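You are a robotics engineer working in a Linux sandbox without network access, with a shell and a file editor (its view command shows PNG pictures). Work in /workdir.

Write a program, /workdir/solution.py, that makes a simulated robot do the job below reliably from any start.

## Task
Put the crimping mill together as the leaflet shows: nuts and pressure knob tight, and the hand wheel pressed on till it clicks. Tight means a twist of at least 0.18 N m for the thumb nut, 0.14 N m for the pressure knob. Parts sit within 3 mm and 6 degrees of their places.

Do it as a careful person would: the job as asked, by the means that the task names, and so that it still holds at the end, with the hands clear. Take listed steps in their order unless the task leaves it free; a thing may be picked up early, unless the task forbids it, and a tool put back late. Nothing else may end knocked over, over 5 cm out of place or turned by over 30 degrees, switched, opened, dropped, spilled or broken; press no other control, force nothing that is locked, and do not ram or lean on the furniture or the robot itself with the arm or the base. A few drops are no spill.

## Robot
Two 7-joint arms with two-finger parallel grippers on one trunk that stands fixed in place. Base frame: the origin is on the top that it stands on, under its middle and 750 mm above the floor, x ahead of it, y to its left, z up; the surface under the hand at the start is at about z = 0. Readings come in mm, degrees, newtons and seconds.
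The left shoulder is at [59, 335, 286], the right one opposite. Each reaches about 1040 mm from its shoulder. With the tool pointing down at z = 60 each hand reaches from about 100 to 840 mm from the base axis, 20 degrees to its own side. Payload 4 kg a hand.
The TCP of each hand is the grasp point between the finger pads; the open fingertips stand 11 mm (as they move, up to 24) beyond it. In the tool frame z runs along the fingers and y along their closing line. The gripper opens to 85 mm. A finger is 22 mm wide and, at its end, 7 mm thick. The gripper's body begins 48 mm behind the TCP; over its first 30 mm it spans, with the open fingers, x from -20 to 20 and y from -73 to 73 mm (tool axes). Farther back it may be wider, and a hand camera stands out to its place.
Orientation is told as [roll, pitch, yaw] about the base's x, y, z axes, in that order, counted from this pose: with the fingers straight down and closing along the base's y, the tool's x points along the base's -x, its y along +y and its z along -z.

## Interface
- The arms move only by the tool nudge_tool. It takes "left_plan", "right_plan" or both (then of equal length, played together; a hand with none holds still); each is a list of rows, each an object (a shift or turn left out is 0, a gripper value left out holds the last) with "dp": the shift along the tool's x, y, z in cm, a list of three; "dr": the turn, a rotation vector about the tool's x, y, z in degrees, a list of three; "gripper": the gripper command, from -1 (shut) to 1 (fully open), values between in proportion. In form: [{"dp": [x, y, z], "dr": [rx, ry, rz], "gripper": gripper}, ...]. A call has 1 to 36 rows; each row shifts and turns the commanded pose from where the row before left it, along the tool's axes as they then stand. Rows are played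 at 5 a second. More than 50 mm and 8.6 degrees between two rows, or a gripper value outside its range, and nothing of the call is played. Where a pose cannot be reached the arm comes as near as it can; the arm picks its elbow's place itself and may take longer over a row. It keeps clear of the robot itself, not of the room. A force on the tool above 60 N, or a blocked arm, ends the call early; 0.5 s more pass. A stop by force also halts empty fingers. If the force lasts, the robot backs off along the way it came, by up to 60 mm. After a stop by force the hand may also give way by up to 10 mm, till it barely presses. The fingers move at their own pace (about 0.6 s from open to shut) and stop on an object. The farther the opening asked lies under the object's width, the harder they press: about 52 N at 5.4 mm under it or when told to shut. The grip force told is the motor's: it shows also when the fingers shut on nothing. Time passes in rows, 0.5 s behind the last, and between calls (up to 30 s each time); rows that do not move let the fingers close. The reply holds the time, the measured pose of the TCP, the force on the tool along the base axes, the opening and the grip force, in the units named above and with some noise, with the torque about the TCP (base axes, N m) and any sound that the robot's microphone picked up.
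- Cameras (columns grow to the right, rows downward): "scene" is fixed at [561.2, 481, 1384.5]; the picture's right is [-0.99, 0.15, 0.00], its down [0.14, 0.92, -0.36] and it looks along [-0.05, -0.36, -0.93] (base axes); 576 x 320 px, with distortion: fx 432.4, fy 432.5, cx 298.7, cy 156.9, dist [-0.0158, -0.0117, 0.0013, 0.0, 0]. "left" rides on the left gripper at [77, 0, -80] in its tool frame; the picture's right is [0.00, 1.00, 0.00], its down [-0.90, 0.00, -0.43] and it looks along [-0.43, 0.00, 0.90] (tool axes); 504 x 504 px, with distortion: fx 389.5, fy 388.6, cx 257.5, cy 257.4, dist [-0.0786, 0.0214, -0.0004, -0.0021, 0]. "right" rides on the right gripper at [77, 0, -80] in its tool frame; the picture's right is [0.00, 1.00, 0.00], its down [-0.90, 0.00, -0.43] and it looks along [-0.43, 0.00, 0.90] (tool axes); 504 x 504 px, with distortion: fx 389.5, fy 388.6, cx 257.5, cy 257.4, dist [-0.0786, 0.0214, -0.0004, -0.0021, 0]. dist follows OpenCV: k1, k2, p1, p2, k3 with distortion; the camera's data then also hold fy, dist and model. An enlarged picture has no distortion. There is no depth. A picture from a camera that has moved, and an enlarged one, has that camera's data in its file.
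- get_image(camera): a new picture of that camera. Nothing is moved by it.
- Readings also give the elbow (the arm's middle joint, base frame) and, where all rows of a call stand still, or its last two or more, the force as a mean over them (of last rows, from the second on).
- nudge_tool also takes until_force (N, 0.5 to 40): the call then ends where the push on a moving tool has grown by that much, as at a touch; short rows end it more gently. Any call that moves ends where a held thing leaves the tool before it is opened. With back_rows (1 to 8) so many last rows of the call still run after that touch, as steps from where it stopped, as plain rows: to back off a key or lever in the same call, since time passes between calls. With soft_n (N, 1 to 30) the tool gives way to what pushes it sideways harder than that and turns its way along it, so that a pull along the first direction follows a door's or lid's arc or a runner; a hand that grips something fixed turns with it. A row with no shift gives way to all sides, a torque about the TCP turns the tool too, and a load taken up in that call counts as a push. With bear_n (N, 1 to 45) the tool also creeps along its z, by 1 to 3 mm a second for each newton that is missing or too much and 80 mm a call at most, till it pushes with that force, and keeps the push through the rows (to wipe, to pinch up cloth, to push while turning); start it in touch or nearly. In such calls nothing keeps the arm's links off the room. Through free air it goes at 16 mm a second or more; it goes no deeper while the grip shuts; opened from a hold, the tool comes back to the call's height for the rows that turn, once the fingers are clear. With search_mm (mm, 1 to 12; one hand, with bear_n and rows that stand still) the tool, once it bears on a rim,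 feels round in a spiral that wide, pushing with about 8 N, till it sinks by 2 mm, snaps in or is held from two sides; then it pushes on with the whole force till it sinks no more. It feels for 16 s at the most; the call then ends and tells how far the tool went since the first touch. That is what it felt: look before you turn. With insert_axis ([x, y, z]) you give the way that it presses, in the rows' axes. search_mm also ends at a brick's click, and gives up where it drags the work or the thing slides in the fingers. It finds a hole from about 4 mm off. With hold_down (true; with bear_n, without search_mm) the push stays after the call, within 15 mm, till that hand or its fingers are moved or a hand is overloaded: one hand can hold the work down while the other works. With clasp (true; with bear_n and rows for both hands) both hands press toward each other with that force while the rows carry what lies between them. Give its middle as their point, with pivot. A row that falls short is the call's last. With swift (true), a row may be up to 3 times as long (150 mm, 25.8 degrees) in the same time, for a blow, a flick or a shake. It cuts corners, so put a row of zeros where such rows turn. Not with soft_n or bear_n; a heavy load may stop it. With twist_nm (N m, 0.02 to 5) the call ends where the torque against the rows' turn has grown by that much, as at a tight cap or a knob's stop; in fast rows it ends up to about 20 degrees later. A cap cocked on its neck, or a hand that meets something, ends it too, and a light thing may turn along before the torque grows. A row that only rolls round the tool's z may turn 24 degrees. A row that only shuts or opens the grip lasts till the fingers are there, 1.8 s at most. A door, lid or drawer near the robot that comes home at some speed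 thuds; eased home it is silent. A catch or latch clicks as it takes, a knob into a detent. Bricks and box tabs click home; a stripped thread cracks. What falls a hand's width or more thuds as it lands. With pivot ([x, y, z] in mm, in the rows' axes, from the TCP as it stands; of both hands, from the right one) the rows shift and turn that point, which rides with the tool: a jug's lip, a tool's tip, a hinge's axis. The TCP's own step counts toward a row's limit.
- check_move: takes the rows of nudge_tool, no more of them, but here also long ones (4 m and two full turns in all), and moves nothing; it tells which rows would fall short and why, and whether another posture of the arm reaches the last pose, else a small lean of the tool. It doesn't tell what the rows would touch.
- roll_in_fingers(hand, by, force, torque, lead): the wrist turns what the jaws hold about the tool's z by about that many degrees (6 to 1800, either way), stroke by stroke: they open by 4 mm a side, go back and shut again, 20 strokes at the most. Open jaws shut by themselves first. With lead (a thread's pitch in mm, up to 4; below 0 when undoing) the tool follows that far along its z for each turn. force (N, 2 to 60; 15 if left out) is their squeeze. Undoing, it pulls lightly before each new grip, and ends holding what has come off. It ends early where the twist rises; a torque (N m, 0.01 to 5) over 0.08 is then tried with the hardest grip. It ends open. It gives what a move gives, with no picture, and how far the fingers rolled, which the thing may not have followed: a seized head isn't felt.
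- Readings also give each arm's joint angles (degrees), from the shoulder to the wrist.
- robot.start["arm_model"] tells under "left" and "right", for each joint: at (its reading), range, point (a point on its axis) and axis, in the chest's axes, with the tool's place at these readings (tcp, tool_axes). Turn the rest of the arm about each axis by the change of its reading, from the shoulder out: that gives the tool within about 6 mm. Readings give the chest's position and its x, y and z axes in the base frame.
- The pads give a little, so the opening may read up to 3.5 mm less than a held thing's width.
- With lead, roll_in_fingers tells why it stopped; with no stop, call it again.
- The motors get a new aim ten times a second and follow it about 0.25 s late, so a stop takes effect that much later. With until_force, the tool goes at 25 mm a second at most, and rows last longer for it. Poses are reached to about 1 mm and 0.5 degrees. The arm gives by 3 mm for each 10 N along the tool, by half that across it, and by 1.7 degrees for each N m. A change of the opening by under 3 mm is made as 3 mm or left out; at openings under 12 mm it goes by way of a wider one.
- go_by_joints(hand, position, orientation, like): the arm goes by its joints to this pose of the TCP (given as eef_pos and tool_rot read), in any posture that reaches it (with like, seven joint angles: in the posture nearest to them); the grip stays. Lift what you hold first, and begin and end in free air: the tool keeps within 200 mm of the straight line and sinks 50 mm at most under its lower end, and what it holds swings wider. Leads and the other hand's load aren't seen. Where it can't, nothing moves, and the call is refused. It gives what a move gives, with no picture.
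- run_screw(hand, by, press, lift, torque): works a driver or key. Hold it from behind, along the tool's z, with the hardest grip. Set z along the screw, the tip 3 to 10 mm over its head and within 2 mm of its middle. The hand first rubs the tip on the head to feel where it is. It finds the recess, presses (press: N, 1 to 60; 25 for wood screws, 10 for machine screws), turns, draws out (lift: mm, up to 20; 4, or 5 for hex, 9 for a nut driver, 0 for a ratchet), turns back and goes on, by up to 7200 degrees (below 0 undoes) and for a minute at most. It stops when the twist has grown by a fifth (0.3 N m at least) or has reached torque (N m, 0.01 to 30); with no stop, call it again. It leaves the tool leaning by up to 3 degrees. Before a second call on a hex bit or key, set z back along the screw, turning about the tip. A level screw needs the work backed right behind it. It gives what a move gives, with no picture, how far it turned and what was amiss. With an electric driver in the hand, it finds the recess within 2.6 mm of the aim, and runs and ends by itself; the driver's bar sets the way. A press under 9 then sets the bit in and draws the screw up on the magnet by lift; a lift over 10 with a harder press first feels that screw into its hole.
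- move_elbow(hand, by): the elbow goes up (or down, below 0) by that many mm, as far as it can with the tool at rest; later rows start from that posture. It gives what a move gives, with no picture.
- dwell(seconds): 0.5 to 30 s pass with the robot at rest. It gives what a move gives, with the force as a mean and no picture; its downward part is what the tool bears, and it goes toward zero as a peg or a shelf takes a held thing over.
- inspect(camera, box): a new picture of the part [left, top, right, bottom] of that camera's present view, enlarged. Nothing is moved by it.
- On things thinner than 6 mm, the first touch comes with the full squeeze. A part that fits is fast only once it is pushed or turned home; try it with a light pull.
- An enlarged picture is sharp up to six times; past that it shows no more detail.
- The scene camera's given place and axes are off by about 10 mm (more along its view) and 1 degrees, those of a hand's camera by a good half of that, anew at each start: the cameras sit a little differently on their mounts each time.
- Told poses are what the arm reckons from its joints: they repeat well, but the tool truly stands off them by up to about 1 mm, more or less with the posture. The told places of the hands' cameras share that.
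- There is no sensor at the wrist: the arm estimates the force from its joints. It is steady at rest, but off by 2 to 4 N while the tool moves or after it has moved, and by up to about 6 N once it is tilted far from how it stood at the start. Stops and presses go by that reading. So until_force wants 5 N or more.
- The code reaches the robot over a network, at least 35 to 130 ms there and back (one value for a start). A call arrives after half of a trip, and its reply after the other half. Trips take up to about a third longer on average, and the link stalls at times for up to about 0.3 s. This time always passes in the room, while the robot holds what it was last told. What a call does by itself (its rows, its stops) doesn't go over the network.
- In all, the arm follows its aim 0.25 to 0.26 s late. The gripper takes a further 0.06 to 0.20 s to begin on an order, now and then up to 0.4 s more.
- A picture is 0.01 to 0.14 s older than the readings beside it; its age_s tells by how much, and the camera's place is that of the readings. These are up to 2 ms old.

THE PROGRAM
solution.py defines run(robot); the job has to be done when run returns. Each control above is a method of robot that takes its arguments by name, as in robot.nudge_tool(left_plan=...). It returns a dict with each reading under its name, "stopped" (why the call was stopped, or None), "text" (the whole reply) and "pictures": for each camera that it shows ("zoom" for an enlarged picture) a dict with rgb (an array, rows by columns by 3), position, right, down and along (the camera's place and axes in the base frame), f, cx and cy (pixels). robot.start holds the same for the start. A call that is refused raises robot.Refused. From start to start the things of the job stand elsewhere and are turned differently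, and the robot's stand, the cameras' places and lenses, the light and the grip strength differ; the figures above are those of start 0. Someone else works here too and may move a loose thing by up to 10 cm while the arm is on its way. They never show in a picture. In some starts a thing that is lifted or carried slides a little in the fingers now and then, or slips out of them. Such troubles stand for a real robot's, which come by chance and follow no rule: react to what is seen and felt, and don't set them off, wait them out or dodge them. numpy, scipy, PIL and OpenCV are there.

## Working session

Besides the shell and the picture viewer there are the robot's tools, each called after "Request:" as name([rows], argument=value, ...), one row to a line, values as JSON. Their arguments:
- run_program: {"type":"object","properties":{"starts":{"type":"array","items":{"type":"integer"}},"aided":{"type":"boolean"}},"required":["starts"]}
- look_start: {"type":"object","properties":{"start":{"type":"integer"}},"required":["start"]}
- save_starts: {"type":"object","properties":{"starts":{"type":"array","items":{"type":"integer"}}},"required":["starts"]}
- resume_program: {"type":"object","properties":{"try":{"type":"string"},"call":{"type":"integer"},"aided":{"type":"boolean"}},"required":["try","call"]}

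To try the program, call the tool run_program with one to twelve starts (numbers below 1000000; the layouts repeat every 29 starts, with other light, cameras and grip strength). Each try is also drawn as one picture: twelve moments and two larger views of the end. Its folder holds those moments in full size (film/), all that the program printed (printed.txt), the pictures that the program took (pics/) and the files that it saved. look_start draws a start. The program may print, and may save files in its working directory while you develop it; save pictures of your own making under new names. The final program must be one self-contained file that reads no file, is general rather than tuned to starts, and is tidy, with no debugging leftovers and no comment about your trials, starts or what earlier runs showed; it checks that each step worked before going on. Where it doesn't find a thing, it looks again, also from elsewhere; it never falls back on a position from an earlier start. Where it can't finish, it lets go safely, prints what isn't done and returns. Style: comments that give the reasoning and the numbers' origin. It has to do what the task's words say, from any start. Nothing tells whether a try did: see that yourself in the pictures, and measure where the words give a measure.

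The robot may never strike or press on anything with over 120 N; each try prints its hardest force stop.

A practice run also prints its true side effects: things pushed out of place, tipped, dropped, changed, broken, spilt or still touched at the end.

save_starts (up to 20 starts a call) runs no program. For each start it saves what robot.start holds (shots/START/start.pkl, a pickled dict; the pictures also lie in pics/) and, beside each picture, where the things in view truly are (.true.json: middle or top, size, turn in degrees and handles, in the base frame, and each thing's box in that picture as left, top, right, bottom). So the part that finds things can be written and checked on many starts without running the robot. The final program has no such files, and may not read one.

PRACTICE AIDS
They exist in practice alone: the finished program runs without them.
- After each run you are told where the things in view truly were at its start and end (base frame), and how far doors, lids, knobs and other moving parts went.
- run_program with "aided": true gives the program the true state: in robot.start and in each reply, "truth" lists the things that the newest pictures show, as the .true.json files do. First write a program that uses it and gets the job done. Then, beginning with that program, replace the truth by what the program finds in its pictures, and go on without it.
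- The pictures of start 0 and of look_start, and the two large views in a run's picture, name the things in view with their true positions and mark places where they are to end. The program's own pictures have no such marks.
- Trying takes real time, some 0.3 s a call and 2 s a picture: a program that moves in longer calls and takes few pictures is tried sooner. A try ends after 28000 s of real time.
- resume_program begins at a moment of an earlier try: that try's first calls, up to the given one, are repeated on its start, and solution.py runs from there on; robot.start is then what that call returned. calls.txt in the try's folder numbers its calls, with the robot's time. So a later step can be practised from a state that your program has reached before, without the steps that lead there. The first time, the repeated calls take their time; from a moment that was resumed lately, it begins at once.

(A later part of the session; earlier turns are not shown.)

```bash
cd /workdir/dev && cat m1_parts.py
```

```text
# ---------------------------------------------------------------- the kit
# All sizes were measured on the parts with the hand cameras. A part's own axes are those that it has in the
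# finished mill: x along the rollers toward the hand wheel, y from the feed table to the delivery table, z up.
ORIGIN = np.zeros(3)
SIDES = (-1, 1)
BASE_TOP, SILL_TOP, TABLE_TOP, POST_TOP, YOKE_TOP, STUD_TOP = 14.0, 22.0, 47.0, 90.0, 98.0, 110.6
BASE_HALF, TRAY_HALF, TRAY_FLOOR = (75, 80), (133, 153), 5.0
STUDS = ((60, -20), (-60, 20))
LEAFLET_LEAN, TALLEST = 60.0, 270.0     # the leaflet is the tallest thing; till it is found, the hands stay above that


def frame_shape():
    shape = Shape(2.37)
    shape.box(-75, 75, -80, 80, 2, BASE_TOP)
    for sx, sy in itertools.product(SIDES, SIDES):
        shape.slot(36 * sx, 52 * sy, BASE_TOP, 2.25, 17.3, 1.2)
        # A post, with a chamfer of 1.5 x 2 mm on the three sides that lead a bearing in.
        x0, x1, y0, y1, neck = 54 * sx, 66 * sx, 10.4 * sy, 30 * sy, POST_TOP - 2
        shape.box(x0, x1, y0, y1, BASE_TOP, neck, edges=False)
        shape.box(x0 + 1.5 * sx, x1 - 1.5 * sx, y0 + 1.5 * sy, y1, BASE_TOP, POST_TOP, edges=False)
        shape.rectangle(x0 + 1.5 * sx, x1 - 1.5 * sx, y0 + 1.5 * sy, y1, POST_TOP)
        shape.line((x0, y0, neck), (x1, y0, neck))
        for x in (x0, x1):
            shape.line((x, y0, SILL_TOP), (x, y0, neck))
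            shape.line((x, y1, BASE_TOP), (x, y1, neck))
            shape.line((x, y0, neck), (x, y1, neck))
    for x, y in STUDS:
        shape.box(x - 6, x + 6, -10.4, 10.4, BASE_TOP, SILL_TOP, edges=False)
        for face in (x - 6, x + 6):
            shape.line((face, -10.4, SILL_TOP), (face, 10.4, SILL_TOP))
        shape.rod(np.array([x, y, 0]), 2, POST_TOP, STUD_TOP - 1, 3, rims=(0, 0))
        shape.arc(np.array([x, y, STUD_TOP]), 2, 2.3, least=10)
    return shape


def table_shape(slotted):
    shape = Shape(2.37)
    shape.box(-48, 48, -25, 25, 35, 41)
    for sx in SIDES:
        shape.box(34 * sx, 38 * sx, -17, 17, 0, 35)
        if slotted:
            shape.slot(24 * sx, -3, 41, 1.7, 10.3, 1.0)
    return shape


def guide_shape():
    shape = Shape(1.13, fillet=0.8)
    shape.box(-4, 4, -19, 19, -3.7, 10)
    shape.box(-1.5, 1.5, -10.1, 10.1, -10, -3.7)
    return shape


def bearing_shape(height, notches):
    """An H seen from above, whose grooves take the posts; notches tells the ends (-1, 1) that take a shaft."""
    shape = Shape(1.13)
    thick, wide, core, groove, notch, top = 9.4, 14.0, 10.0, 6.4, 4.25, height / 2
    for sy in SIDES:
        shape.box(-thick, thick, sy * notch, sy * core, -top, top, edges=False)
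        for sx in SIDES:
            shape.box(sx * groove, sx * thick, sy * core, sy * wide, 1.5 - top, top - 1.5, edges=False)
            shape.box(sx * (groove + 1.2), sx * thick, sy * core, sy * wide, -top, top, edges=False)
            shape.line((sx * thick, sy * wide, -top), (sx * thick, sy * wide, top))
            shape.line((sx * groove, sy * wide, 1 - top), (sx * groove, sy * wide, top - 1))
            for sz in SIDES:
                shape.line((sx * thick, sy * notch * (sz in notches), sz * top), (sx * thick, sy * wide, sz * top))
                shape.line((sx * thick, sy * wide, sz * top), (sx * (groove + 1), sy * wide, sz * top))
                shape.line((sx * groove, sy * core, sz * (top - 1)), (sx * groove, sy * wide, sz * (top - 1)))
        for sz in SIDES:
            shape.line((-groove, sy * core, sz * top), (groove, sy * core, sz * top))
            if sz in notches:
                shape.line((-thick, sy * notch, sz * top), (thick, sy * notch, sz * top))
    shape.box(-thick, thick, -notch, notch, notch * (-1 in notches) - top, top - notch * (1 in notches), edges=False)
    for sz, sx in itertools.product(notches, SIDES):
        shape.arc(np.array([sx * thick, 0, sz * top]), 0, notch, *((200, 340) if sz > 0 else (20, 160)))
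    return shape


def roller_shape(driven):
    """The fluted drum, and at -x the gear; the tips of the teeth make its outline, their flanks its rims."""
    shape = Shape(1.87, rough=0.3)
    shape.rod(ORIGIN, 0, -48.5, 48.5, 13.95, rims=(0, 0))
    shape.rod(ORIGIN, 0, -49.1, 49.1, 12.7, outline=False)
    shape.rod(ORIGIN, 0, -72, -49.1, 4, rims=(0, 0))
    shape.rod(ORIGIN, 0, -80.7, -72.1, 14.8, rims=(0, 0))
    for x in (-80.9, -71.9):
        shape.arc(x * EX, 0, 14)
    shape.rod(ORIGIN, 0, -83, -80.7, 4, rims=(1, 0))
    if driven:
        shape.rod(ORIGIN, 0, 49.1, 73, 4, rims=(0, 0))
        shape.rod(ORIGIN, 0, 73, 80, 7.5)
        shape.rod(ORIGIN, 0, 80, 91, 4, rims=(0, 1))
    else:
        shape.rod(ORIGIN, 0, 49.1, 69, 4, rims=(0, 1))
    return shape


def bar_shape():
    shape = Shape(2.37)
    shape.box(-66.6, 66.6, -9.6, 9.6, -3.9, 3.9)
    for sx in SIDES:
        shape.box(66.6 * sx, 70.6 * sx, -13.8, 13.8, -3.9, 3.9)
    return shape


def yoke_shape():
    shape = Shape(2.37)
    shape.box(-70, 70, -28, 28, -4, 4)
    for (x, y), radius in zip(STUDS + ((0, 0),), (3.75, 3.75, 4.3)):
        for z in (-4, 4):
            shape.arc(np.array([x, y, z]), 2, radius, least=16)
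    return shape


def nut_shape():
    shape = Shape(1.13, rough=0.35)
    shape.rod(ORIGIN, 2, 5.8, 14.3, 12.8, rims=(1, 0))
    shape.rod(ORIGIN, 2, 0, 5.8, 7, rims=(1, 0))
    shape.arc(15 * EZ, 2, 12.1)
    for z in (0, 15):
        shape.arc(z * EZ, 2, 3.2)
    return shape


def knob_shape():
    shape = Shape(1.13, rough=0.65)
    shape.rod(ORIGIN, 2, 21.9, 33.9, 16.8, rims=(1, 0))
    shape.rod(ORIGIN, 2, 0, 21.9, 4, rims=(1, 0))
    shape.arc(34.9 * EZ, 2, 16.0)
    return shape


def wheel_shape():
    shape = Shape(1.13, rough=0.55)
    shape.rod(ORIGIN, 0, -6, 6, 22.8)
    shape.arc(6 * EX, 0, 4.24)
    shape.arc(-6 * EX, 0, 5.3)
    shape.rod(15 * EZ, 0, 6, 22, 4.6, rims=(0, 1))
    return shape


def tray_shape(fixtures):
    """A tray of 269 x 309 mm with its wooden fixtures (x, y, half sizes, top)."""
    shape = Shape(5.0, rough=0.8, backdrop=True)
    shape.box(-133, 133, -153, 153, 0, 5, edges=False)
    for side in SIDES:
        shape.box(128 * side, 134.5 * side, -153, 153, 0, 10, edges=False)
        shape.box(-133, 133, 148 * side, 154.5 * side, 0, 10, edges=False)
        shape.line((133 * side, -135, 10), (133 * side, 135, 10))
        shape.line((-115, 153 * side, 10), (115, 153 * side, 10))
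    for x, y, half_x, half_y, top in fixtures:
        shape.box(x - half_x, x + half_x, y - half_y, y + half_y, 5, top, edges=False)
        shape.rectangle(x - half_x, x + half_x, y - half_y, y + half_y, top)
    return shape


def leaflet_shape():
    """The board of 420 x 302 mm that leans back, from the middle of its foot; with the grid printed on it."""
    shape, lean = Shape(6.0), turn(EX, LEAFLET_LEAN)
    shape.boxes.append((lean @ shift(0, 152.5, -3), np.array([210, 152.5, 2.5])))
    for u in (-210, 210, *(80.7 * (np.arange(6) - 2.5))):
        shape.line(carry(lean, (u, 10, 0)), carry(lean, (u, 272.5, 0)))
    for v in (3, 305, *(10 + 87.5 * np.arange(4))):
        shape.line(carry(lean, (-200, v, 0)), carry(lean, (200, v, 0)))
    return shape


def stand_shape():
    """What of the robot itself stands on the table: the mast in its middle and the feet of the arms."""
    shape = Shape()
    shape.rod(ORIGIN, 2, 0, 330, 55, rims=(0, 0), outline=False)
    for side in SIDES:
        shape.rod(np.array([60, 330 * side, 0]), 2, 0, 330, 50, rims=(0, 0), outline=False)
    return shape


class Faces:
    """Two opposite faces to grip, width apart along the axis across, and the patch of them that the pads should cover.

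    enough is the part of the patch (mm^2) that makes a sure grip; fits tells whether the fingers are then out of
    the way at the part's seat. The tips reach bite mm past the patch where there is room, since a thin plate would
    soon slide out. axes has its origin in the patch's middle and its y across.
    """

    def __init__(self, across, width, centre, half, enough, fits=True, bite=2.5):
        self.width, self.enough, self.fits, self.bite = width, enough, fits, bite
        self.axes = upright(across, EX if across[2] else EZ, centre)
        steps = [np.arange(0.25 - h, h, 0.5) if h else np.zeros(1) for h in half]
        self.patch = centre + np.stack(np.meshgrid(*steps), -1).reshape(-1, 3)

    def turned(self, pose):
        other = copy.copy(self)
        other.axes, other.patch = pose @ self.axes, carry(pose, self.patch)
        return other

    def hold(self, grip):
        """How sure the grip is (0 to 1) with the tool at this pose in the part's axes."""
        x, _, z = carry(inverse(grip), self.patch).T
        return min(1.0, 0.25 * np.count_nonzero((np.abs(x) < 11) & (z < finger_tip(self.width) - 0.5)) / self.enough)


HALF_TURN = [np.eye(4), turn(EZ, 180)]
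ANY_WAY_UP = HALF_TURN + [turn(EX, 180), turn(EY, 180)]


def all_round(axis):
    return [turn(axis, degrees) for degrees in range(0, 360, 15)]


class Kind:
    """A kind of part.

    twins are the turns that leave it the same, round the axis (0 or 2) that it is round about, if any.
    It comes to its seat from the side that way points to, begins to engage entry mm before the seat, and may be
    let go up to drop mm above it, guided as it is there. The last tight mm are pressed, or screwed where there is
    a thread (its pitch in mm, the twist to give in N m). stored are poses that it may have besides its rests, as on
    the trays' wooden fixtures. Over the span of x that black gives, it is black instead of its colour.
    """

    def __init__(self, name, shape, colour, twins, faces=(), seats=(), entry=0.0, drop=0.0, round_about=None, way=EZ,
                 stored=(), black=(0, 0), tight=0.0, thread=None):
        self.name, self.shape, self.colour, self.twins, self.way, self.stored = name, shape, colour, twins, way, list(stored)
        self.seats, self.entry, self.drop, self.round_about = seats, entry, drop, round_about
        self.tight, self.thread = tight, thread
        self.faces = list(faces) if round_about is None else [f.turned(t) for f in faces for t in twins[:12]]
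        self.middle, self.radius, self.black = shape.middle, shape.radius, black

    def patches(self, eye):
        """Points that this eye (own axes) should see in each colour, drawn in so that none falls on the background."""
        faces = self.shape.sketch(eye)[2]
        black = (faces[:, 0] > self.black[0]) & (faces[:, 0] < self.black[1])
        groups = [(self.colour, faces[~black])] + [("black", faces[black])] * int(black.sum() > 1)
        return [(colour, 0.8 * points + 0.2 * points.mean(0)) for colour, points in groups]

    def laid(self, rotation, height=0.0):
        """The pose with this rotation that has the middle over the origin and the lowest point at this height."""
        return shift(*-carry(rotation, self.middle)[:2], height - carry(rotation, self.shape.skin)[:, 2].min()) @ rotation

    def rests(self):
        """The ways that the part can lie on a level top, upright first: on each face of its hull that holds it."""
        planes, weight, rests = ConvexHull(self.shape.skin).equations, self.shape.skin.mean(0), []
        for plane in planes[np.argsort(planes[:, 2])]:
            down, height = plane[:3], -plane @ (*weight, 1)
            # A table stays on end, with its weight 46 mm up; the longer parts don't.
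            if height < 50 and (planes @ (*(weight + height * down), 1)).max() < 0.3 and all(
                    angle_between(twin[:3, :3] @ down, -rest[2, :3]) > 14 for rest in rests for twin in self.twins):
                rests.append(self.laid(swing(down, -EZ)))
        return rests

    def attitudes(self):
        """All ways up that the part can have when it leans on something, about 15 degrees apart."""
        attitudes = []
        for n, z in enumerate(np.linspace(-1, 1, 180)):
            down = turn(EZ, 137.5 * n)[:3, :3] @ (np.sqrt(1 - z * z), 0, z)     # the golden angle spreads them evenly
            if all(angle_between(twin[:3, :3] @ down, -other[2, :3]) > 10 for other in attitudes for twin in self.twins):
                attitudes.append(self.laid(swing(down, -EZ)))
        return attitudes

    def tilt(self, pose):
        """By how many degrees a part at this pose lies off the way up that it has in the mill."""
        return min(angle_between((pose @ twin)[:3, 2], EZ) for twin in self.twins)

    def handicap(self, pose):
        """A cost for the way up that a part lies: by its tilt, and more where no grip could take it straight to its seat."""
        direct = self.tilt(pose) < 110 and any(faces.fits and abs((pose @ faces.axes)[2, 1]) < 0.65 for faces in self.faces)
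        return self.tilt(pose) / 10 + 10 * (not direct)

    def period(self, rest):
        """By how many degrees a part that lies so has to be turned about the vertical to look the same."""
        if self.round_about == 2 and abs(rest[2, 2]) > 0.99:
            return 1
        return 360 if self.unlike(rest, turn(EZ, 180) @ rest) else 180

    def unlike(self, a, b):
        """Whether two poses differ by more than a fit makes good, or the part's symmetry."""
        if np.linalg.norm(carry(a, self.middle) - carry(b, self.middle)) > max(4.0, 0.15 * self.radius):
            return True
        return apart_in_turn(a, b @ np.array(self.twins)).min() > 14


def table_kind(name, colour, slotted, y):
    # It is seated by its plate's edges. To turn it over, a leg is taken by its edges or sides, or the plate is pinched.
    faces = [Faces(EY, 50, (0, 0, 38), (9, 0, 3), 100, bite=8.0)]
    for side in SIDES:
        faces += [Faces(EY, 34, (36 * side, 0, 14), (2, 0, 10), 100, fits=False, bite=6.0),
                  Faces(EX, 4, (36 * side, 0, 15), (0, 9, 9), 400, fits=False),
                  Faces(EZ, 6, (0, 15 * side, 38), (9, 9, 0), 300, fits=False)]
    return Kind(name, table_shape(slotted), colour, HALF_TURN[:2 - slotted], faces, [shift(0, y, TABLE_TOP - 41)],
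                entry=BASE_TOP + 41 - TABLE_TOP, drop=1.0)


def bearing_kind(name, colour, height, notches, bottom, drop):
    faces = [Faces(EX, 18.8, ORIGIN, (0, 9, height / 2), 190),
             Faces(EY, 28, ORIGIN, (9, 0, height / 2), 190, fits=False),
             Faces(EZ, height, ORIGIN, (9, 9, 0), 190, fits=False)]
    # It has 0.4 mm of play on the posts and is kept to the outer end of that, since the rollers end 0.6 mm from it.
    return Kind(name, bearing_shape(height, notches), colour, ANY_WAY_UP if len(notches) == 2 else HALF_TURN, faces,
                [shift(x, 0, bottom + height / 2) for x in (-60.3, 60.3)], entry=POST_TOP - bottom, drop=drop)


def roller_kind(name, colour, driven, height):
    return Kind(name, roller_shape(driven), colour, all_round(EX), [Faces(EY, 27.5, ORIGIN, (9, 0, 2), 72)],
                [shift(0, 0, height)], entry=POST_TOP + 4 - height, drop=10.0, round_about=0,
                stored=[shift(0, 0, 25)], black=(-81.5, -71.5))


FRAME = Kind("frame", frame_shape(), "crimson", HALF_TURN)
FEED = table_kind("feed table", "cream", True, -52)
DELIVERY = table_kind("delivery table", "teal", False, 52)
GUIDE = Kind("paper guide", guide_shape(), "red", HALF_TURN,
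             [Faces(EX, 8, (0, 0, 3.5), (0, 9, 6.5), 190), Faces(EY, 38, (0, 0, 3.5), (4, 0, 6.5), 150),
              Faces(EZ, 20, ORIGIN, (1.5, 9, 0), 90, fits=False)],
             [shift(x, -55, TABLE_TOP + 3.7) for x in (-24, 24)], entry=6.3, drop=1.0)
LOW = bearing_kind("low bearing", "brass", 12.3, (1,), SILL_TOP, 24.0)
LOWER = roller_kind("lower roller", "steel", True, 34.05)
MIDDLE = bearing_kind("middle bearing", "pale", 27.3, (-1, 1), 34.3, 3.0)
UPPER = roller_kind("upper roller", "blue", False, 61.35)
TOP = bearing_kind("top bearing", "black", 18.0, (-1,), 61.6, 7.0)
BAR = Kind("pressure bar", bar_shape(), "steel", ANY_WAY_UP, [Faces(EY, 19.2, ORIGIN, (9, 0, 4), 130, bite=5.0)],
           [shift(0, 0, 83.6)], entry=10.4, drop=2.0, stored=[shift(0, 0, 18)])
YOKE = Kind("yoke", yoke_shape(), "crimson", HALF_TURN, [Faces(EY, 56, ORIGIN, (9, 0, 4), 130, bite=6.0)],
            [shift(0, 0, 94)], entry=STUD_TOP - POST_TOP, drop=2.0, stored=[shift(0, 0, 18)])
# Nuts (M6) and knob (M8) get twice the twist that is asked for, since the wrist reads it only to 0.12 N m.
NUT = Kind("thumb nut", nut_shape(), "brass", all_round(EZ), [Faces(EY, 25.6, (0, 0, 10.4), (3, 0, 4.5), 50)],
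           [shift(x, y, YOKE_TOP) for x, y in STUDS], entry=STUD_TOP - YOKE_TOP, round_about=2, tight=5.7, thread=(1.0, 0.38))
KNOB = Kind("pressure knob", knob_shape(), "black", all_round(EZ), [Faces(EY, 33.6, (0, 0, 28.4), (3, 0, 6), 66)],
            [shift(0, 0, 88.2)], entry=9.8, round_about=2, stored=[shift(0, 0, 8.6)], tight=5.6, thread=(1.25, 0.31))
WHEEL = Kind("hand wheel", wheel_shape(), "pale", all_round(EX), [Faces(EY, 45.6, ORIGIN, (6, 0, 3), 72)],
             [shift(85, 0, 34.05)], entry=12.0, round_about=0, way=EX,
             stored=[shift(0, 0, z) @ crank for z in (30, 22.8) for crank in all_round(EX)[::2]], black=(9, 23), tight=2.0)
WHEEL.rests = [rest for rest in WHEEL.rests if abs(rest[2, 1]) < 0.2]       # propped on its crank askew, it rolls on
# The leaflet's steps 2 to 13, in its order.
PARTS = (FEED, DELIVERY, GUIDE, LOW, LOWER, MIDDLE, UPPER, TOP, BAR, YOKE, NUT, KNOB, WHEEL)

ROLLER_TRAY = Kind("roller tray", tray_shape([(-100, -70, 12, 50, 13)] + [
    (x, y, 3, 14, 28) for x in (-40, 80) for y in (45, 112)]), "grey", HALF_TURN[:1])
YOKE_TRAY = Kind("yoke tray", tray_shape([(-85, 75, 3, 70, 14), (-5, 75, 3, 70, 14), (85, 25, 15, 15, 19),
                                          (75, 100, 14, 22, 16)]), "grey", HALF_TURN[:1])
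BARE_TRAY = Kind("tray", tray_shape([]), "grey", HALF_TURN)
STAND = Kind("robot's stand", stand_shape(), "pale", HALF_TURN[:1])
LEAFLET = Kind("leaflet", leaflet_shape(), "pale", HALF_TURN[:1])


class Thing:
    """One thing in the room; seat is its pose in the frame's axes once it has been fitted there."""

    def __init__(self, kind, pose):
        self.kind, self.pose, self.seat = kind, pose, None
        self.set_down = 0           # how often a hand has set it down on its way
        self.lost = False           # whether it has gone missing; pose is then where it was last

    @property
    def middle(self):
        return carry(self.pose, self.kind.middle)


def finger_tip(opening):
    """How far the tips stand beyond the TCP: 11 mm when open and 24 mm when shut, on links of 57.5 mm."""
    return 11.5 + np.sqrt(57.5 ** 2 - (37 - (85 - opening) / 2) ** 2) - 44


@functools.cache
def hand_shape(opening, whole=True):
    """The gripper at this opening (whole mm) in the tool's axes; whole adds what its camera can't see."""
    shape, inner, tip = Shape(), opening / 2, finger_tip(opening)
    for side in SIDES:
        shape.box(-11, 11, side * inner, side * (inner + 7), tip - 37.5, tip, edges=False)
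        shape.box(-7.5, 7.5, side * inner, side * (inner + 13.5), tip - 38, tip - 7, edges=False)
        shape.box(-14, 14, side * (inner + 2), side * (inner + 35), tip - 65, tip - 37, edges=False)
        shape.box(-19.5, 19.5, side * min(inner + 2, 13), side * (inner + 13), -60, tip - 39, edges=False)
    shape.box(-20, 20, -73, 73, -95, -48, edges=False)
    if whole:
        shape.box(64, 100, -16, 16, -115, -74, edges=False)     # the camera, its bracket, and the housing behind it
        shape.box(40, 64, -10, 10, -115, -95, edges=False)
        shape.box(35, 77, -47, 47, -190, -137, edges=False)
        shape.box(-57, -32, -25, 25, -123, -79, edges=False)
        shape.rod(ORIGIN, 2, -170, -90, 45, rims=(0, 0), outline=False)
        shape.rod(ORIGIN, 2, -360, -170, 68, rims=(0, 0), outline=False)
    return shape
```

```bash
cd /workdir/dev && cat m2_fit.py m4_plan.py
```

```text
# ---------------------------------------------------------------- matching shapes to pictures
class View:
    """An undistorted picture, the pose of its camera (x right, y down, z along) and what blocks its sight."""

    def __init__(self, rgb, focal, centre, camera, blockers=()):
        self.rgb, self.focal, self.centre = rgb, focal, np.array(centre, float)
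        self.camera, self.blockers = camera, list(blockers)
        self.size = np.array(rgb.shape[1::-1])
        # The root lifts the edges within black parts to the strength of those within pale ones.
        self.levels = [cv2.GaussianBlur(16 * np.sqrt(rgb.astype(np.float32) + 10), (0, 0), 0.9)]

    def white(self):
        """The colour of the table: that of the brighter ones among the pixels that have little colour."""
        pixels = self.rgb[::4, ::4].reshape(-1, 3).astype(np.float32)
        order = np.argsort(pixels.min(1) - 0.5 * np.ptp(pixels, axis=1))
        return np.median(pixels[order[-len(order) // 5:]], axis=0) + 1

    def level(self, n):
        while len(self.levels) <= n:
            self.levels.append(cv2.GaussianBlur(self.levels[-1], (0, 0), 0.8 * 2 ** (len(self.levels) - 1) * 1.7))
        return self.levels[n]

    def project(self, points):
        local = carry(inverse(self.camera), points)
        return self.focal * local[..., :2] / np.maximum(local[..., 2:], 1.0) + self.centre

    def ray(self, pixels):
        pixels = np.asarray(pixels, float)
        local = np.concatenate([(pixels - self.centre) / self.focal, np.ones(pixels.shape[:-1] + (1,))], -1)
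        return local @ self.camera[:3, :3].T

    def on_plane(self, pixels, height):
        ray, eye = self.ray(pixels), self.camera[:3, 3]
        return eye + ray * (height - eye[2]) / np.minimum(ray[..., 2:], -1e-3)

    def scale_at(self, point):
        """Pixels for each mm at this point."""
        return self.focal / max(carry(inverse(self.camera), point)[2], 1.0)

    def shows(self, points, others=(), border=4):
        pixels = self.project(points)
        seen = ((pixels > border) & (pixels < self.size - border)).all(1)
        for shape, pose in [*self.blockers, *others]:
            back = inverse(pose)
            seen[seen] = shape.entry(carry(back, self.camera[:3, 3]), carry(back, points[seen]), 0.4) >= 1
        return seen

    def uncovered(self, others, floor):
        """A mask that is 0 where the hand shows, or what of the others rises above the floor."""
        mask = np.ones(self.rgb.shape[:2], np.uint8)
        for shape, pose in [*self.blockers, *others]:
            for corners in shape.corners * (not shape.backdrop):
                corners = carry(pose, corners)
                if corners[:, 2].max() > floor + 2:
                    cv2.fillConvexPoly(mask, cv2.convexHull(np.rint(self.project(corners)).astype(np.int32)), 0)
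        return mask

    def edges_of(self, shape, pose, others=()):
        """The shape's edge points that this view shows (own axes) and the edges' normals in the picture."""
        points, tangents = shape.edges_from(carry(inverse(pose), self.camera[:3, 3]))
        seen = self.shows(carry(pose, points), others)
        points, tangents = points[seen], tangents[seen]
        along = unit(self.project(carry(pose, points + 0.1 * tangents)) - self.project(carry(pose, points)))
        return points, np.c_[-along[:, 1], along[:, 0]]

    def steps_across(self, pixels, normals, reach):
        """The four strongest steps in colour within reach px across each edge point: (offsets, strengths)."""
        level = int(np.clip(np.log2(reach / 6), 0, 3))
        stride, count = 2.0 ** level, int(np.ceil(reach / 2 ** level)) + 2
        offsets = np.arange(-count, count + 1) * stride
        line = pixels[:, None] + offsets[None, :, None] * normals[:, None]
        along = np.c_[normals[:, 1], -normals[:, 0]][:, None] * stride
        profile = sum(cv2.remap(self.level(level), (line + k * along).astype(np.float32), None, cv2.INTER_LINEAR,
                                borderMode=cv2.BORDER_REPLICATE) for k in (-1.5, 0, 1.5)) / 3
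        slope = np.linalg.norm(profile[:, 2:] - profile[:, :-2], axis=2) / 2
        before, here, after = slope[:, :-2], slope[:, 1:-1], slope[:, 2:]
        strength = np.where((here >= before) & (here > after), here, 0)
        place = offsets[2:-2] + stride * np.clip((after - before) / (2 * (2 * here - before - after) + 1e-6), -1, 1)
        best = np.argsort(-strength, axis=1)[:, :4]
        return np.take_along_axis(place, best, 1), np.take_along_axis(strength, best, 1)


FAINT, PLAIN = 1.2, 6.0     # slopes of the lifted picture: what grain gives, and what a plain edge gives at least


class Fit:
    """A pose that was matched; support is the share of the edges in view that lie on a step in colour.

    In it, edges count less than by their number where many run the same way.
    """

    def __init__(self, pose, support=0.0, count=0, information=None):
        self.pose, self.support, self.count, self.information = pose, support, count, information


def fit_edges(shape, pose, views, reach, spread, others=(), expected=None):
    """Moves the shape till its edges lie on the pictures' edges, from within reach mm.

    spread is how far the pose may well lie from the expected one: mm and degrees, in that pose's axes,
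    or a 6 x 6 information matrix. A seventh unknown lets the shape swell or shrink by some 0.2 mm, as rounded
    edges and glare make it seem to; else that would pass for a change of its distance.
    """
    expected = pose if expected is None else expected
    prior = np.eye(7) / 0.2 ** 2
    prior[:6, :6] = spread if np.ndim(spread) == 2 else np.diag(1 / np.square(np.array(spread, float)))
    scales = [view.scale_at(pose[:3, 3]) for view in views]
    reaches = [reach]
    while reaches[-1] > max(3 / max(scales), 2.5 * shape.rough):
        reaches.append(reaches[-1] / 2)
    swell = 0.0
    for reach in reaches + reaches[-1:]:
        found = []
        for view, scale in zip(views, scales):
            points, normals = view.edges_of(shape, pose, others)
            if len(points):
                outward = (points - shape.middle) / shape.radius
                pixels, window = view.project(carry(pose, points + swell * outward)), max(reach * scale, 2.5)
                found.append((view, points, outward, normals, pixels, window, *view.steps_across(pixels, normals, window)))
        if not found:
            return Fit(pose)
        for _ in range(3):
            information, pull, agreeing, shares = np.zeros((7, 7)), np.zeros(7), [], []
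            for view, points, outward, normals, pixels, window, places, strengths in found:
                to_camera = inverse(view.camera) @ pose
                local = carry(to_camera, points + swell * outward)
                now = view.focal * local[:, :2] / local[:, 2:] + view.centre
                misses = places - ((now - pixels) * normals).sum(1)[:, None]
                # Steps beyond the plain strength count a little more, so that an outline wins over its shadow.
                sure = np.clip((strengths - FAINT) / (PLAIN - FAINT), 0, 1)
                liking = sure * np.maximum(strengths / PLAIN, 1) ** 0.3 * np.exp(-2 * (misses / window) ** 2)
                pick = np.arange(len(points)), liking.argmax(1)
                miss = misses[pick]
                weight = sure[pick] / (1 + (miss / (0.3 * window)) ** 2) ** 2
                # Neighbouring points share their errors, so each counts as if it were 0.5 windows off.
                weight /= (0.5 * window) ** 2
                push = np.c_[normals, -(normals * local[:, :2]).sum(1) / local[:, 2]] * view.focal / local[:, 2:]
                push = push @ to_camera[:3, :3]
                slopes = np.c_[push, np.cross(points, push) * np.pi / 180, (push * outward).sum(1)]
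                information += slopes.T @ (slopes * weight[:, None])
                pull += slopes.T @ (weight * miss)
                allowed = max(1.2, shape.rough * view.focal / local[:, 2].mean())
                agreeing.append((np.sqrt(sure) * (np.abs(misses) < allowed)).max(1))
                ways = np.rint(np.arctan2(*normals.T) * 6 / np.pi).astype(int) % 6
                shares.append(np.maximum(np.bincount(ways)[ways], 12) ** -0.5)
            step = np.linalg.solve(information + prior, pull - prior @ np.r_[twist_of(inverse(expected) @ pose), swell])
            pose, swell = pose @ small_move(step[:6]), swell + step[6]
    agreeing = np.concatenate(agreeing)
    return Fit(pose, np.average(agreeing, weights=np.concatenate(shares)), len(agreeing), information[:6, :6])


def settle(shape, pose, views, reach, spread, others=(), expected=None, enough=0.8):
    """fit_edges, begun again from beside its result while that helps, since edges side by side pass for one another."""
    expected = pose if expected is None else expected
    best = fit_edges(shape, pose, views, reach, spread, others, expected)
    while best.support < enough:
        tries = [fit_edges(shape, best.pose @ shift(0.75 * reach * side * axis), views, reach, spread, others, expected)
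                 for axis in np.eye(3) for side in SIDES]
        better = max(tries, key=lambda fit: fit.support)
        if better.support < best.support + 0.02:
            break
        best = better
    return best


# ---------------------------------------------------------------- planning grips
class Relief:
    """The height of all that stands on the table, in cells of 1 mm."""

    CORNER, SIZE = np.array([-200, -950]), np.array([1400, 1900])

    def __init__(self, things, ground=0.0):
        heights = np.full(self.SIZE, ground, np.float32)
        for thing in things:
            (x, y), patch = relief_patch(thing.kind.shape, tuple(thing.pose.round(4).ravel()))
            part = heights[x:x + patch.shape[0], y:y + patch.shape[1]]
            np.maximum(part, patch, out=part)
        self.grown = {0: heights}

    @classmethod
    def cells(cls, points):
        return np.clip(np.rint(points[..., :2]).astype(int) - cls.CORNER, 0, cls.SIZE - 1)

    def heights(self, points, room=0):
        """The greatest height within room mm (an even number) of each point."""
        if room not in self.grown:
            # Crosses and squares in turn grow it by an octagon, which is near enough to a circle and much quicker.
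            crossed = cv2.dilate(self.grown[0], cv2.getStructuringElement(cv2.MORPH_CROSS, (3, 3)), iterations=room // 2)
            self.grown[room] = cv2.dilate(crossed, np.ones((room + 1, room + 1)))
        return self.grown[room][tuple(self.cells(points).T)]

    def lift(self, points, room=0):
        """How far the points have to rise to be clear of everything within room mm; below 0 where they are."""
        return float((self.heights(points, room) - points[:, 2]).max())


@functools.lru_cache(64)
def relief_patch(shape, pose):
    """The heights of a shape at a pose (16 numbers), found by rays from far above, and the first cell of them."""
    pose, far = np.reshape(pose, (4, 4)), 1e6
    cells = Relief.cells(carry(pose, shape.skin))
    low, high = np.maximum(cells.min(0) - 2, 0), np.minimum(cells.max(0) + 3, Relief.SIZE)
    x, y = np.mgrid[low[0]:high[0], low[1]:high[1]]
    feet, back = np.c_[np.c_[x.ravel(), y.ravel()] + Relief.CORNER, np.zeros(x.size)], inverse(pose)
    entry = shape.entry(carry(back, (*pose[:2, 3], far)), carry(back, feet), 0.0)
    return low, (far * (1 - entry)).reshape(x.shape).astype(np.float32)


APPROACH_SLACK, RELEASE_SLACK = 9, 4    # by how much the fingers stand wider than the part, before and after the grip
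TIP_GAP = 0.8                           # between the finger tips and what lies under them
STEEPEST = 56                           # degrees of tilt; beyond, the gripper's body comes down on the table
LEAST_HOLD = 0.2


@functools.cache
def finger_sweep(width, slack):
    """Points all over the hand, both shut on this width and opened by the slack."""
    return np.vstack([hand_shape(round(width + slack)).skin, hand_shape(round(width), False).skin])


def rising(tool):
    """The way up between the pads, along which the fingers come to a part and leave it."""
    return unit(EZ - tool[2, 1] * tool[:3, 1])


def raised(tool, height):
    return shift(rising(tool) * height / rising(tool)[2]) @ tool


def drawn_back(tool, relief, points, spare=0.0, room=0):
    """The tool's pose, raised till the points are clear of all within room mm, but for spare mm; None if they never are."""
    for _ in range(3):
        lift = relief.lift(carry(tool, points), room) + TIP_GAP - spare
        if lift < 0.05:
            return tool
        tool = raised(tool, lift)
    return None


def way_out(kind, pose, tool, opening):
    """From where the opened hand can rise past the very part that it grips at this pose.

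    That is where it stands, or else 30 mm back along its fingers; None if neither will do.
    """
    def fouls(tool, way):
        points, way = carry(inverse(pose) @ tool, hand_shape(round(opening), False).skin), way @ pose[:3, :3]
        near = np.linalg.norm(np.cross(points - kind.middle, way), axis=1) < kind.radius + 1
        return (kind.shape.entry(1e5 * way, points[near], 0.5) < 1).any()

    if not fouls(tool, rising(tool)):
        return tool
    back = tool @ shift(0, 0, -30)
    return None if fouls(tool, -tool[:3, 2]) or fouls(back, rising(back)) else back


def has_room(kind, pose, tool, width, slack, relief, spare=0.0):
    """Whether the hand can come to this grip and leave it, opened by the slack."""
    out = way_out(kind, pose, tool, width + slack)
    return out is not None and all(relief.lift(carry(place, finger_sweep(width, slack))) <= spare for place in (tool, out))


def cramped(tool, relief, points):
    """A cost for what stands within 2 and 4 mm beside the hand, since places are known to about that."""
    return sum(np.clip(0.3 * relief.lift(carry(tool, points), room), 0, 1.5) for room in (2, 4))


def grips_on(kind, pose, relief):
    """All grips on a part that lies at this pose: (faces, the tool's pose in the part's axes, cost)."""
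    grips = []
    for faces in kind.faces:
        if abs((pose @ faces.axes)[2, 1]) > 0.65:
            continue
        points = finger_sweep(faces.width, APPROACH_SLACK)
        for angle, flip in itertools.product(range(0, 360, 5), (0, 180)):
            central = faces.axes @ turn(EY, angle) @ turn(EZ, flip)
            tilt = tilt_of(pose @ central)
            if tilt > STEEPEST:
                continue
            reach = carry(inverse(central), faces.patch)[:, 2].max() + faces.bite
            deepest = pose @ central @ shift(0, 0, reach - finger_tip(faces.width))
            # A finger is wider than a small part, so beside a rim it may have room only higher up or off the middle.
            for aside, room in ((0, 0), (0, 4), (-5, 0), (5, 0))[:4 if kind.round_about is None else 2]:
                tool = drawn_back(shift(aside * np.cross(rising(deepest), deepest[:3, 1])) @ deepest, relief, points, room=room)
                if tool is None or faces.hold(inverse(pose) @ tool) < LEAST_HOLD:
                    continue
                squeeze = cramped(tool, relief, points)
                if has_room(kind, pose, tool, faces.width, APPROACH_SLACK, relief):
                    grips.append((faces, inverse(pose) @ tool, 0.03 * tilt + 0.1 * abs(aside) + squeeze))
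                if not (aside or room or squeeze):
                    break
    return grips


def roomier_steps(points, relief, centre):
    """The best level steps by which a part (its points) could slide to more room, and not far from the centre."""
    def buried(step):
        return np.count_nonzero(relief.heights(points + step) > points[:, 2] + 2)

    def crowding(step):
        near = [np.mean(relief.heights(points + step, room) > points[:, 2].min() + 6) for room in (4, 12, 20, 30)]
        return sum(near) + np.linalg.norm(step) / 1000 + np.linalg.norm(points.mean(0) + step - centre) / 2000

    steps = [length * turn(EZ, way)[:3, 0] for way in range(0, 360, 20) for length in (15, 25, 40, 60)]
    free = [step for step in steps if all(buried(share * step) <= buried(ORIGIN) + 3 for share in np.arange(1, 7) / 6)]
    return sorted(free, key=crowding)[:16]


class Plan:
    """How a part is moved: by which hand and grip, to which pose, and how far short of that it is let go.

    seat is that pose in the frame's axes, or None if the part is only set down to be taken afresh.
    """

    def __init__(self, hand, faces, grip, target, seat, drop, cost):
        self.hand, self.faces, self.grip, self.target = hand, faces, grip, target
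        self.seat, self.drop, self.cost = seat, drop, cost


def plans_for(kind, pose, grips, targets, hands, relief):
    """Yields ways to bring a part from its pose to one of the targets (pose, seat), roughly the cheapest first.

    hands holds what each hand costs in itself.
    """
    if not grips or not targets:
        return
    seated = targets[0][1] is not None
    held = np.array([grip for _, grip, _ in grips])
    placed = np.array([target for target, _ in targets])[None] @ held[:, None]
    lean = tilt_of(placed)
    fits = np.array([faces.fits or not seated for faces, _, _ in grips])[:, None]
    pairs = np.argwhere(fits & (lean < STEEPEST))
    placed, lean, by_grip = placed[tuple(pairs.T)], lean[tuple(pairs.T)], pairs[:, 0]
    used, by_used = np.unique(by_grip, return_inverse=True)
    common = np.array([grips[g][2] + 4 * (1 - grips[g][0].hold(held[g])) for g in used])[by_used] + 0.05 * lean
    taken, above = pose @ held[used], shift(0, 0, 20 + kind.entry * seated)
    threaded = seated and kind.thread is not None
    costs = np.array([common + extra + 2 * (threaded and ~hand.can_screw(placed))
                      + (0.002 * apart_in_turn(hand.pose, taken)
                         + np.maximum(hand.strain(taken), hand.strain(shift(0, 0, 50) @ taken)))[by_used]
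                      + np.maximum(hand.strain(placed), hand.strain(above @ placed)) for hand, extra in hands.items()])
    for h, pair in zip(*np.unravel_index(np.argsort(costs, axis=None), costs.shape)):
        if not np.isfinite(costs[h, pair]):
            return
        (faces, grip, _), (target, seat) = grips[pairs[pair, 0]], targets[pairs[pair, 1]]
        points, allowed = finger_sweep(faces.width, RELEASE_SLACK), kind.drop * seated
        tool = drawn_back(target @ grip, relief, points, allowed)
        if tool is None:
            continue
        shallower = inverse(target) @ tool
        hold = faces.hold(shallower)
        if not (hold >= LEAST_HOLD and has_room(kind, target, tool, faces.width, RELEASE_SLACK, relief, allowed)
                and has_room(kind, pose, pose @ shallower, faces.width, APPROACH_SLACK, relief)):
            continue
        drop = float(np.clip(relief.lift(carry(tool, points)) + TIP_GAP, 0, allowed))
        more = 4 * (faces.hold(grip) - hold) + 0.03 * drop + (0 if seated else cramped(tool, relief, points))
        yield costs[h, pair], Plan(list(hands)[h], faces, shallower, target, seat, drop, costs[h, pair] + more)


def cheapest(plans):
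    """The best of plans that come with a rising lower bound of their cost; None if there is none."""
    best = None
    for bound, plan in plans:
        if best and bound >= best.cost:
            break
        if not best or plan.cost < best.cost:
            best = plan
    return best
```

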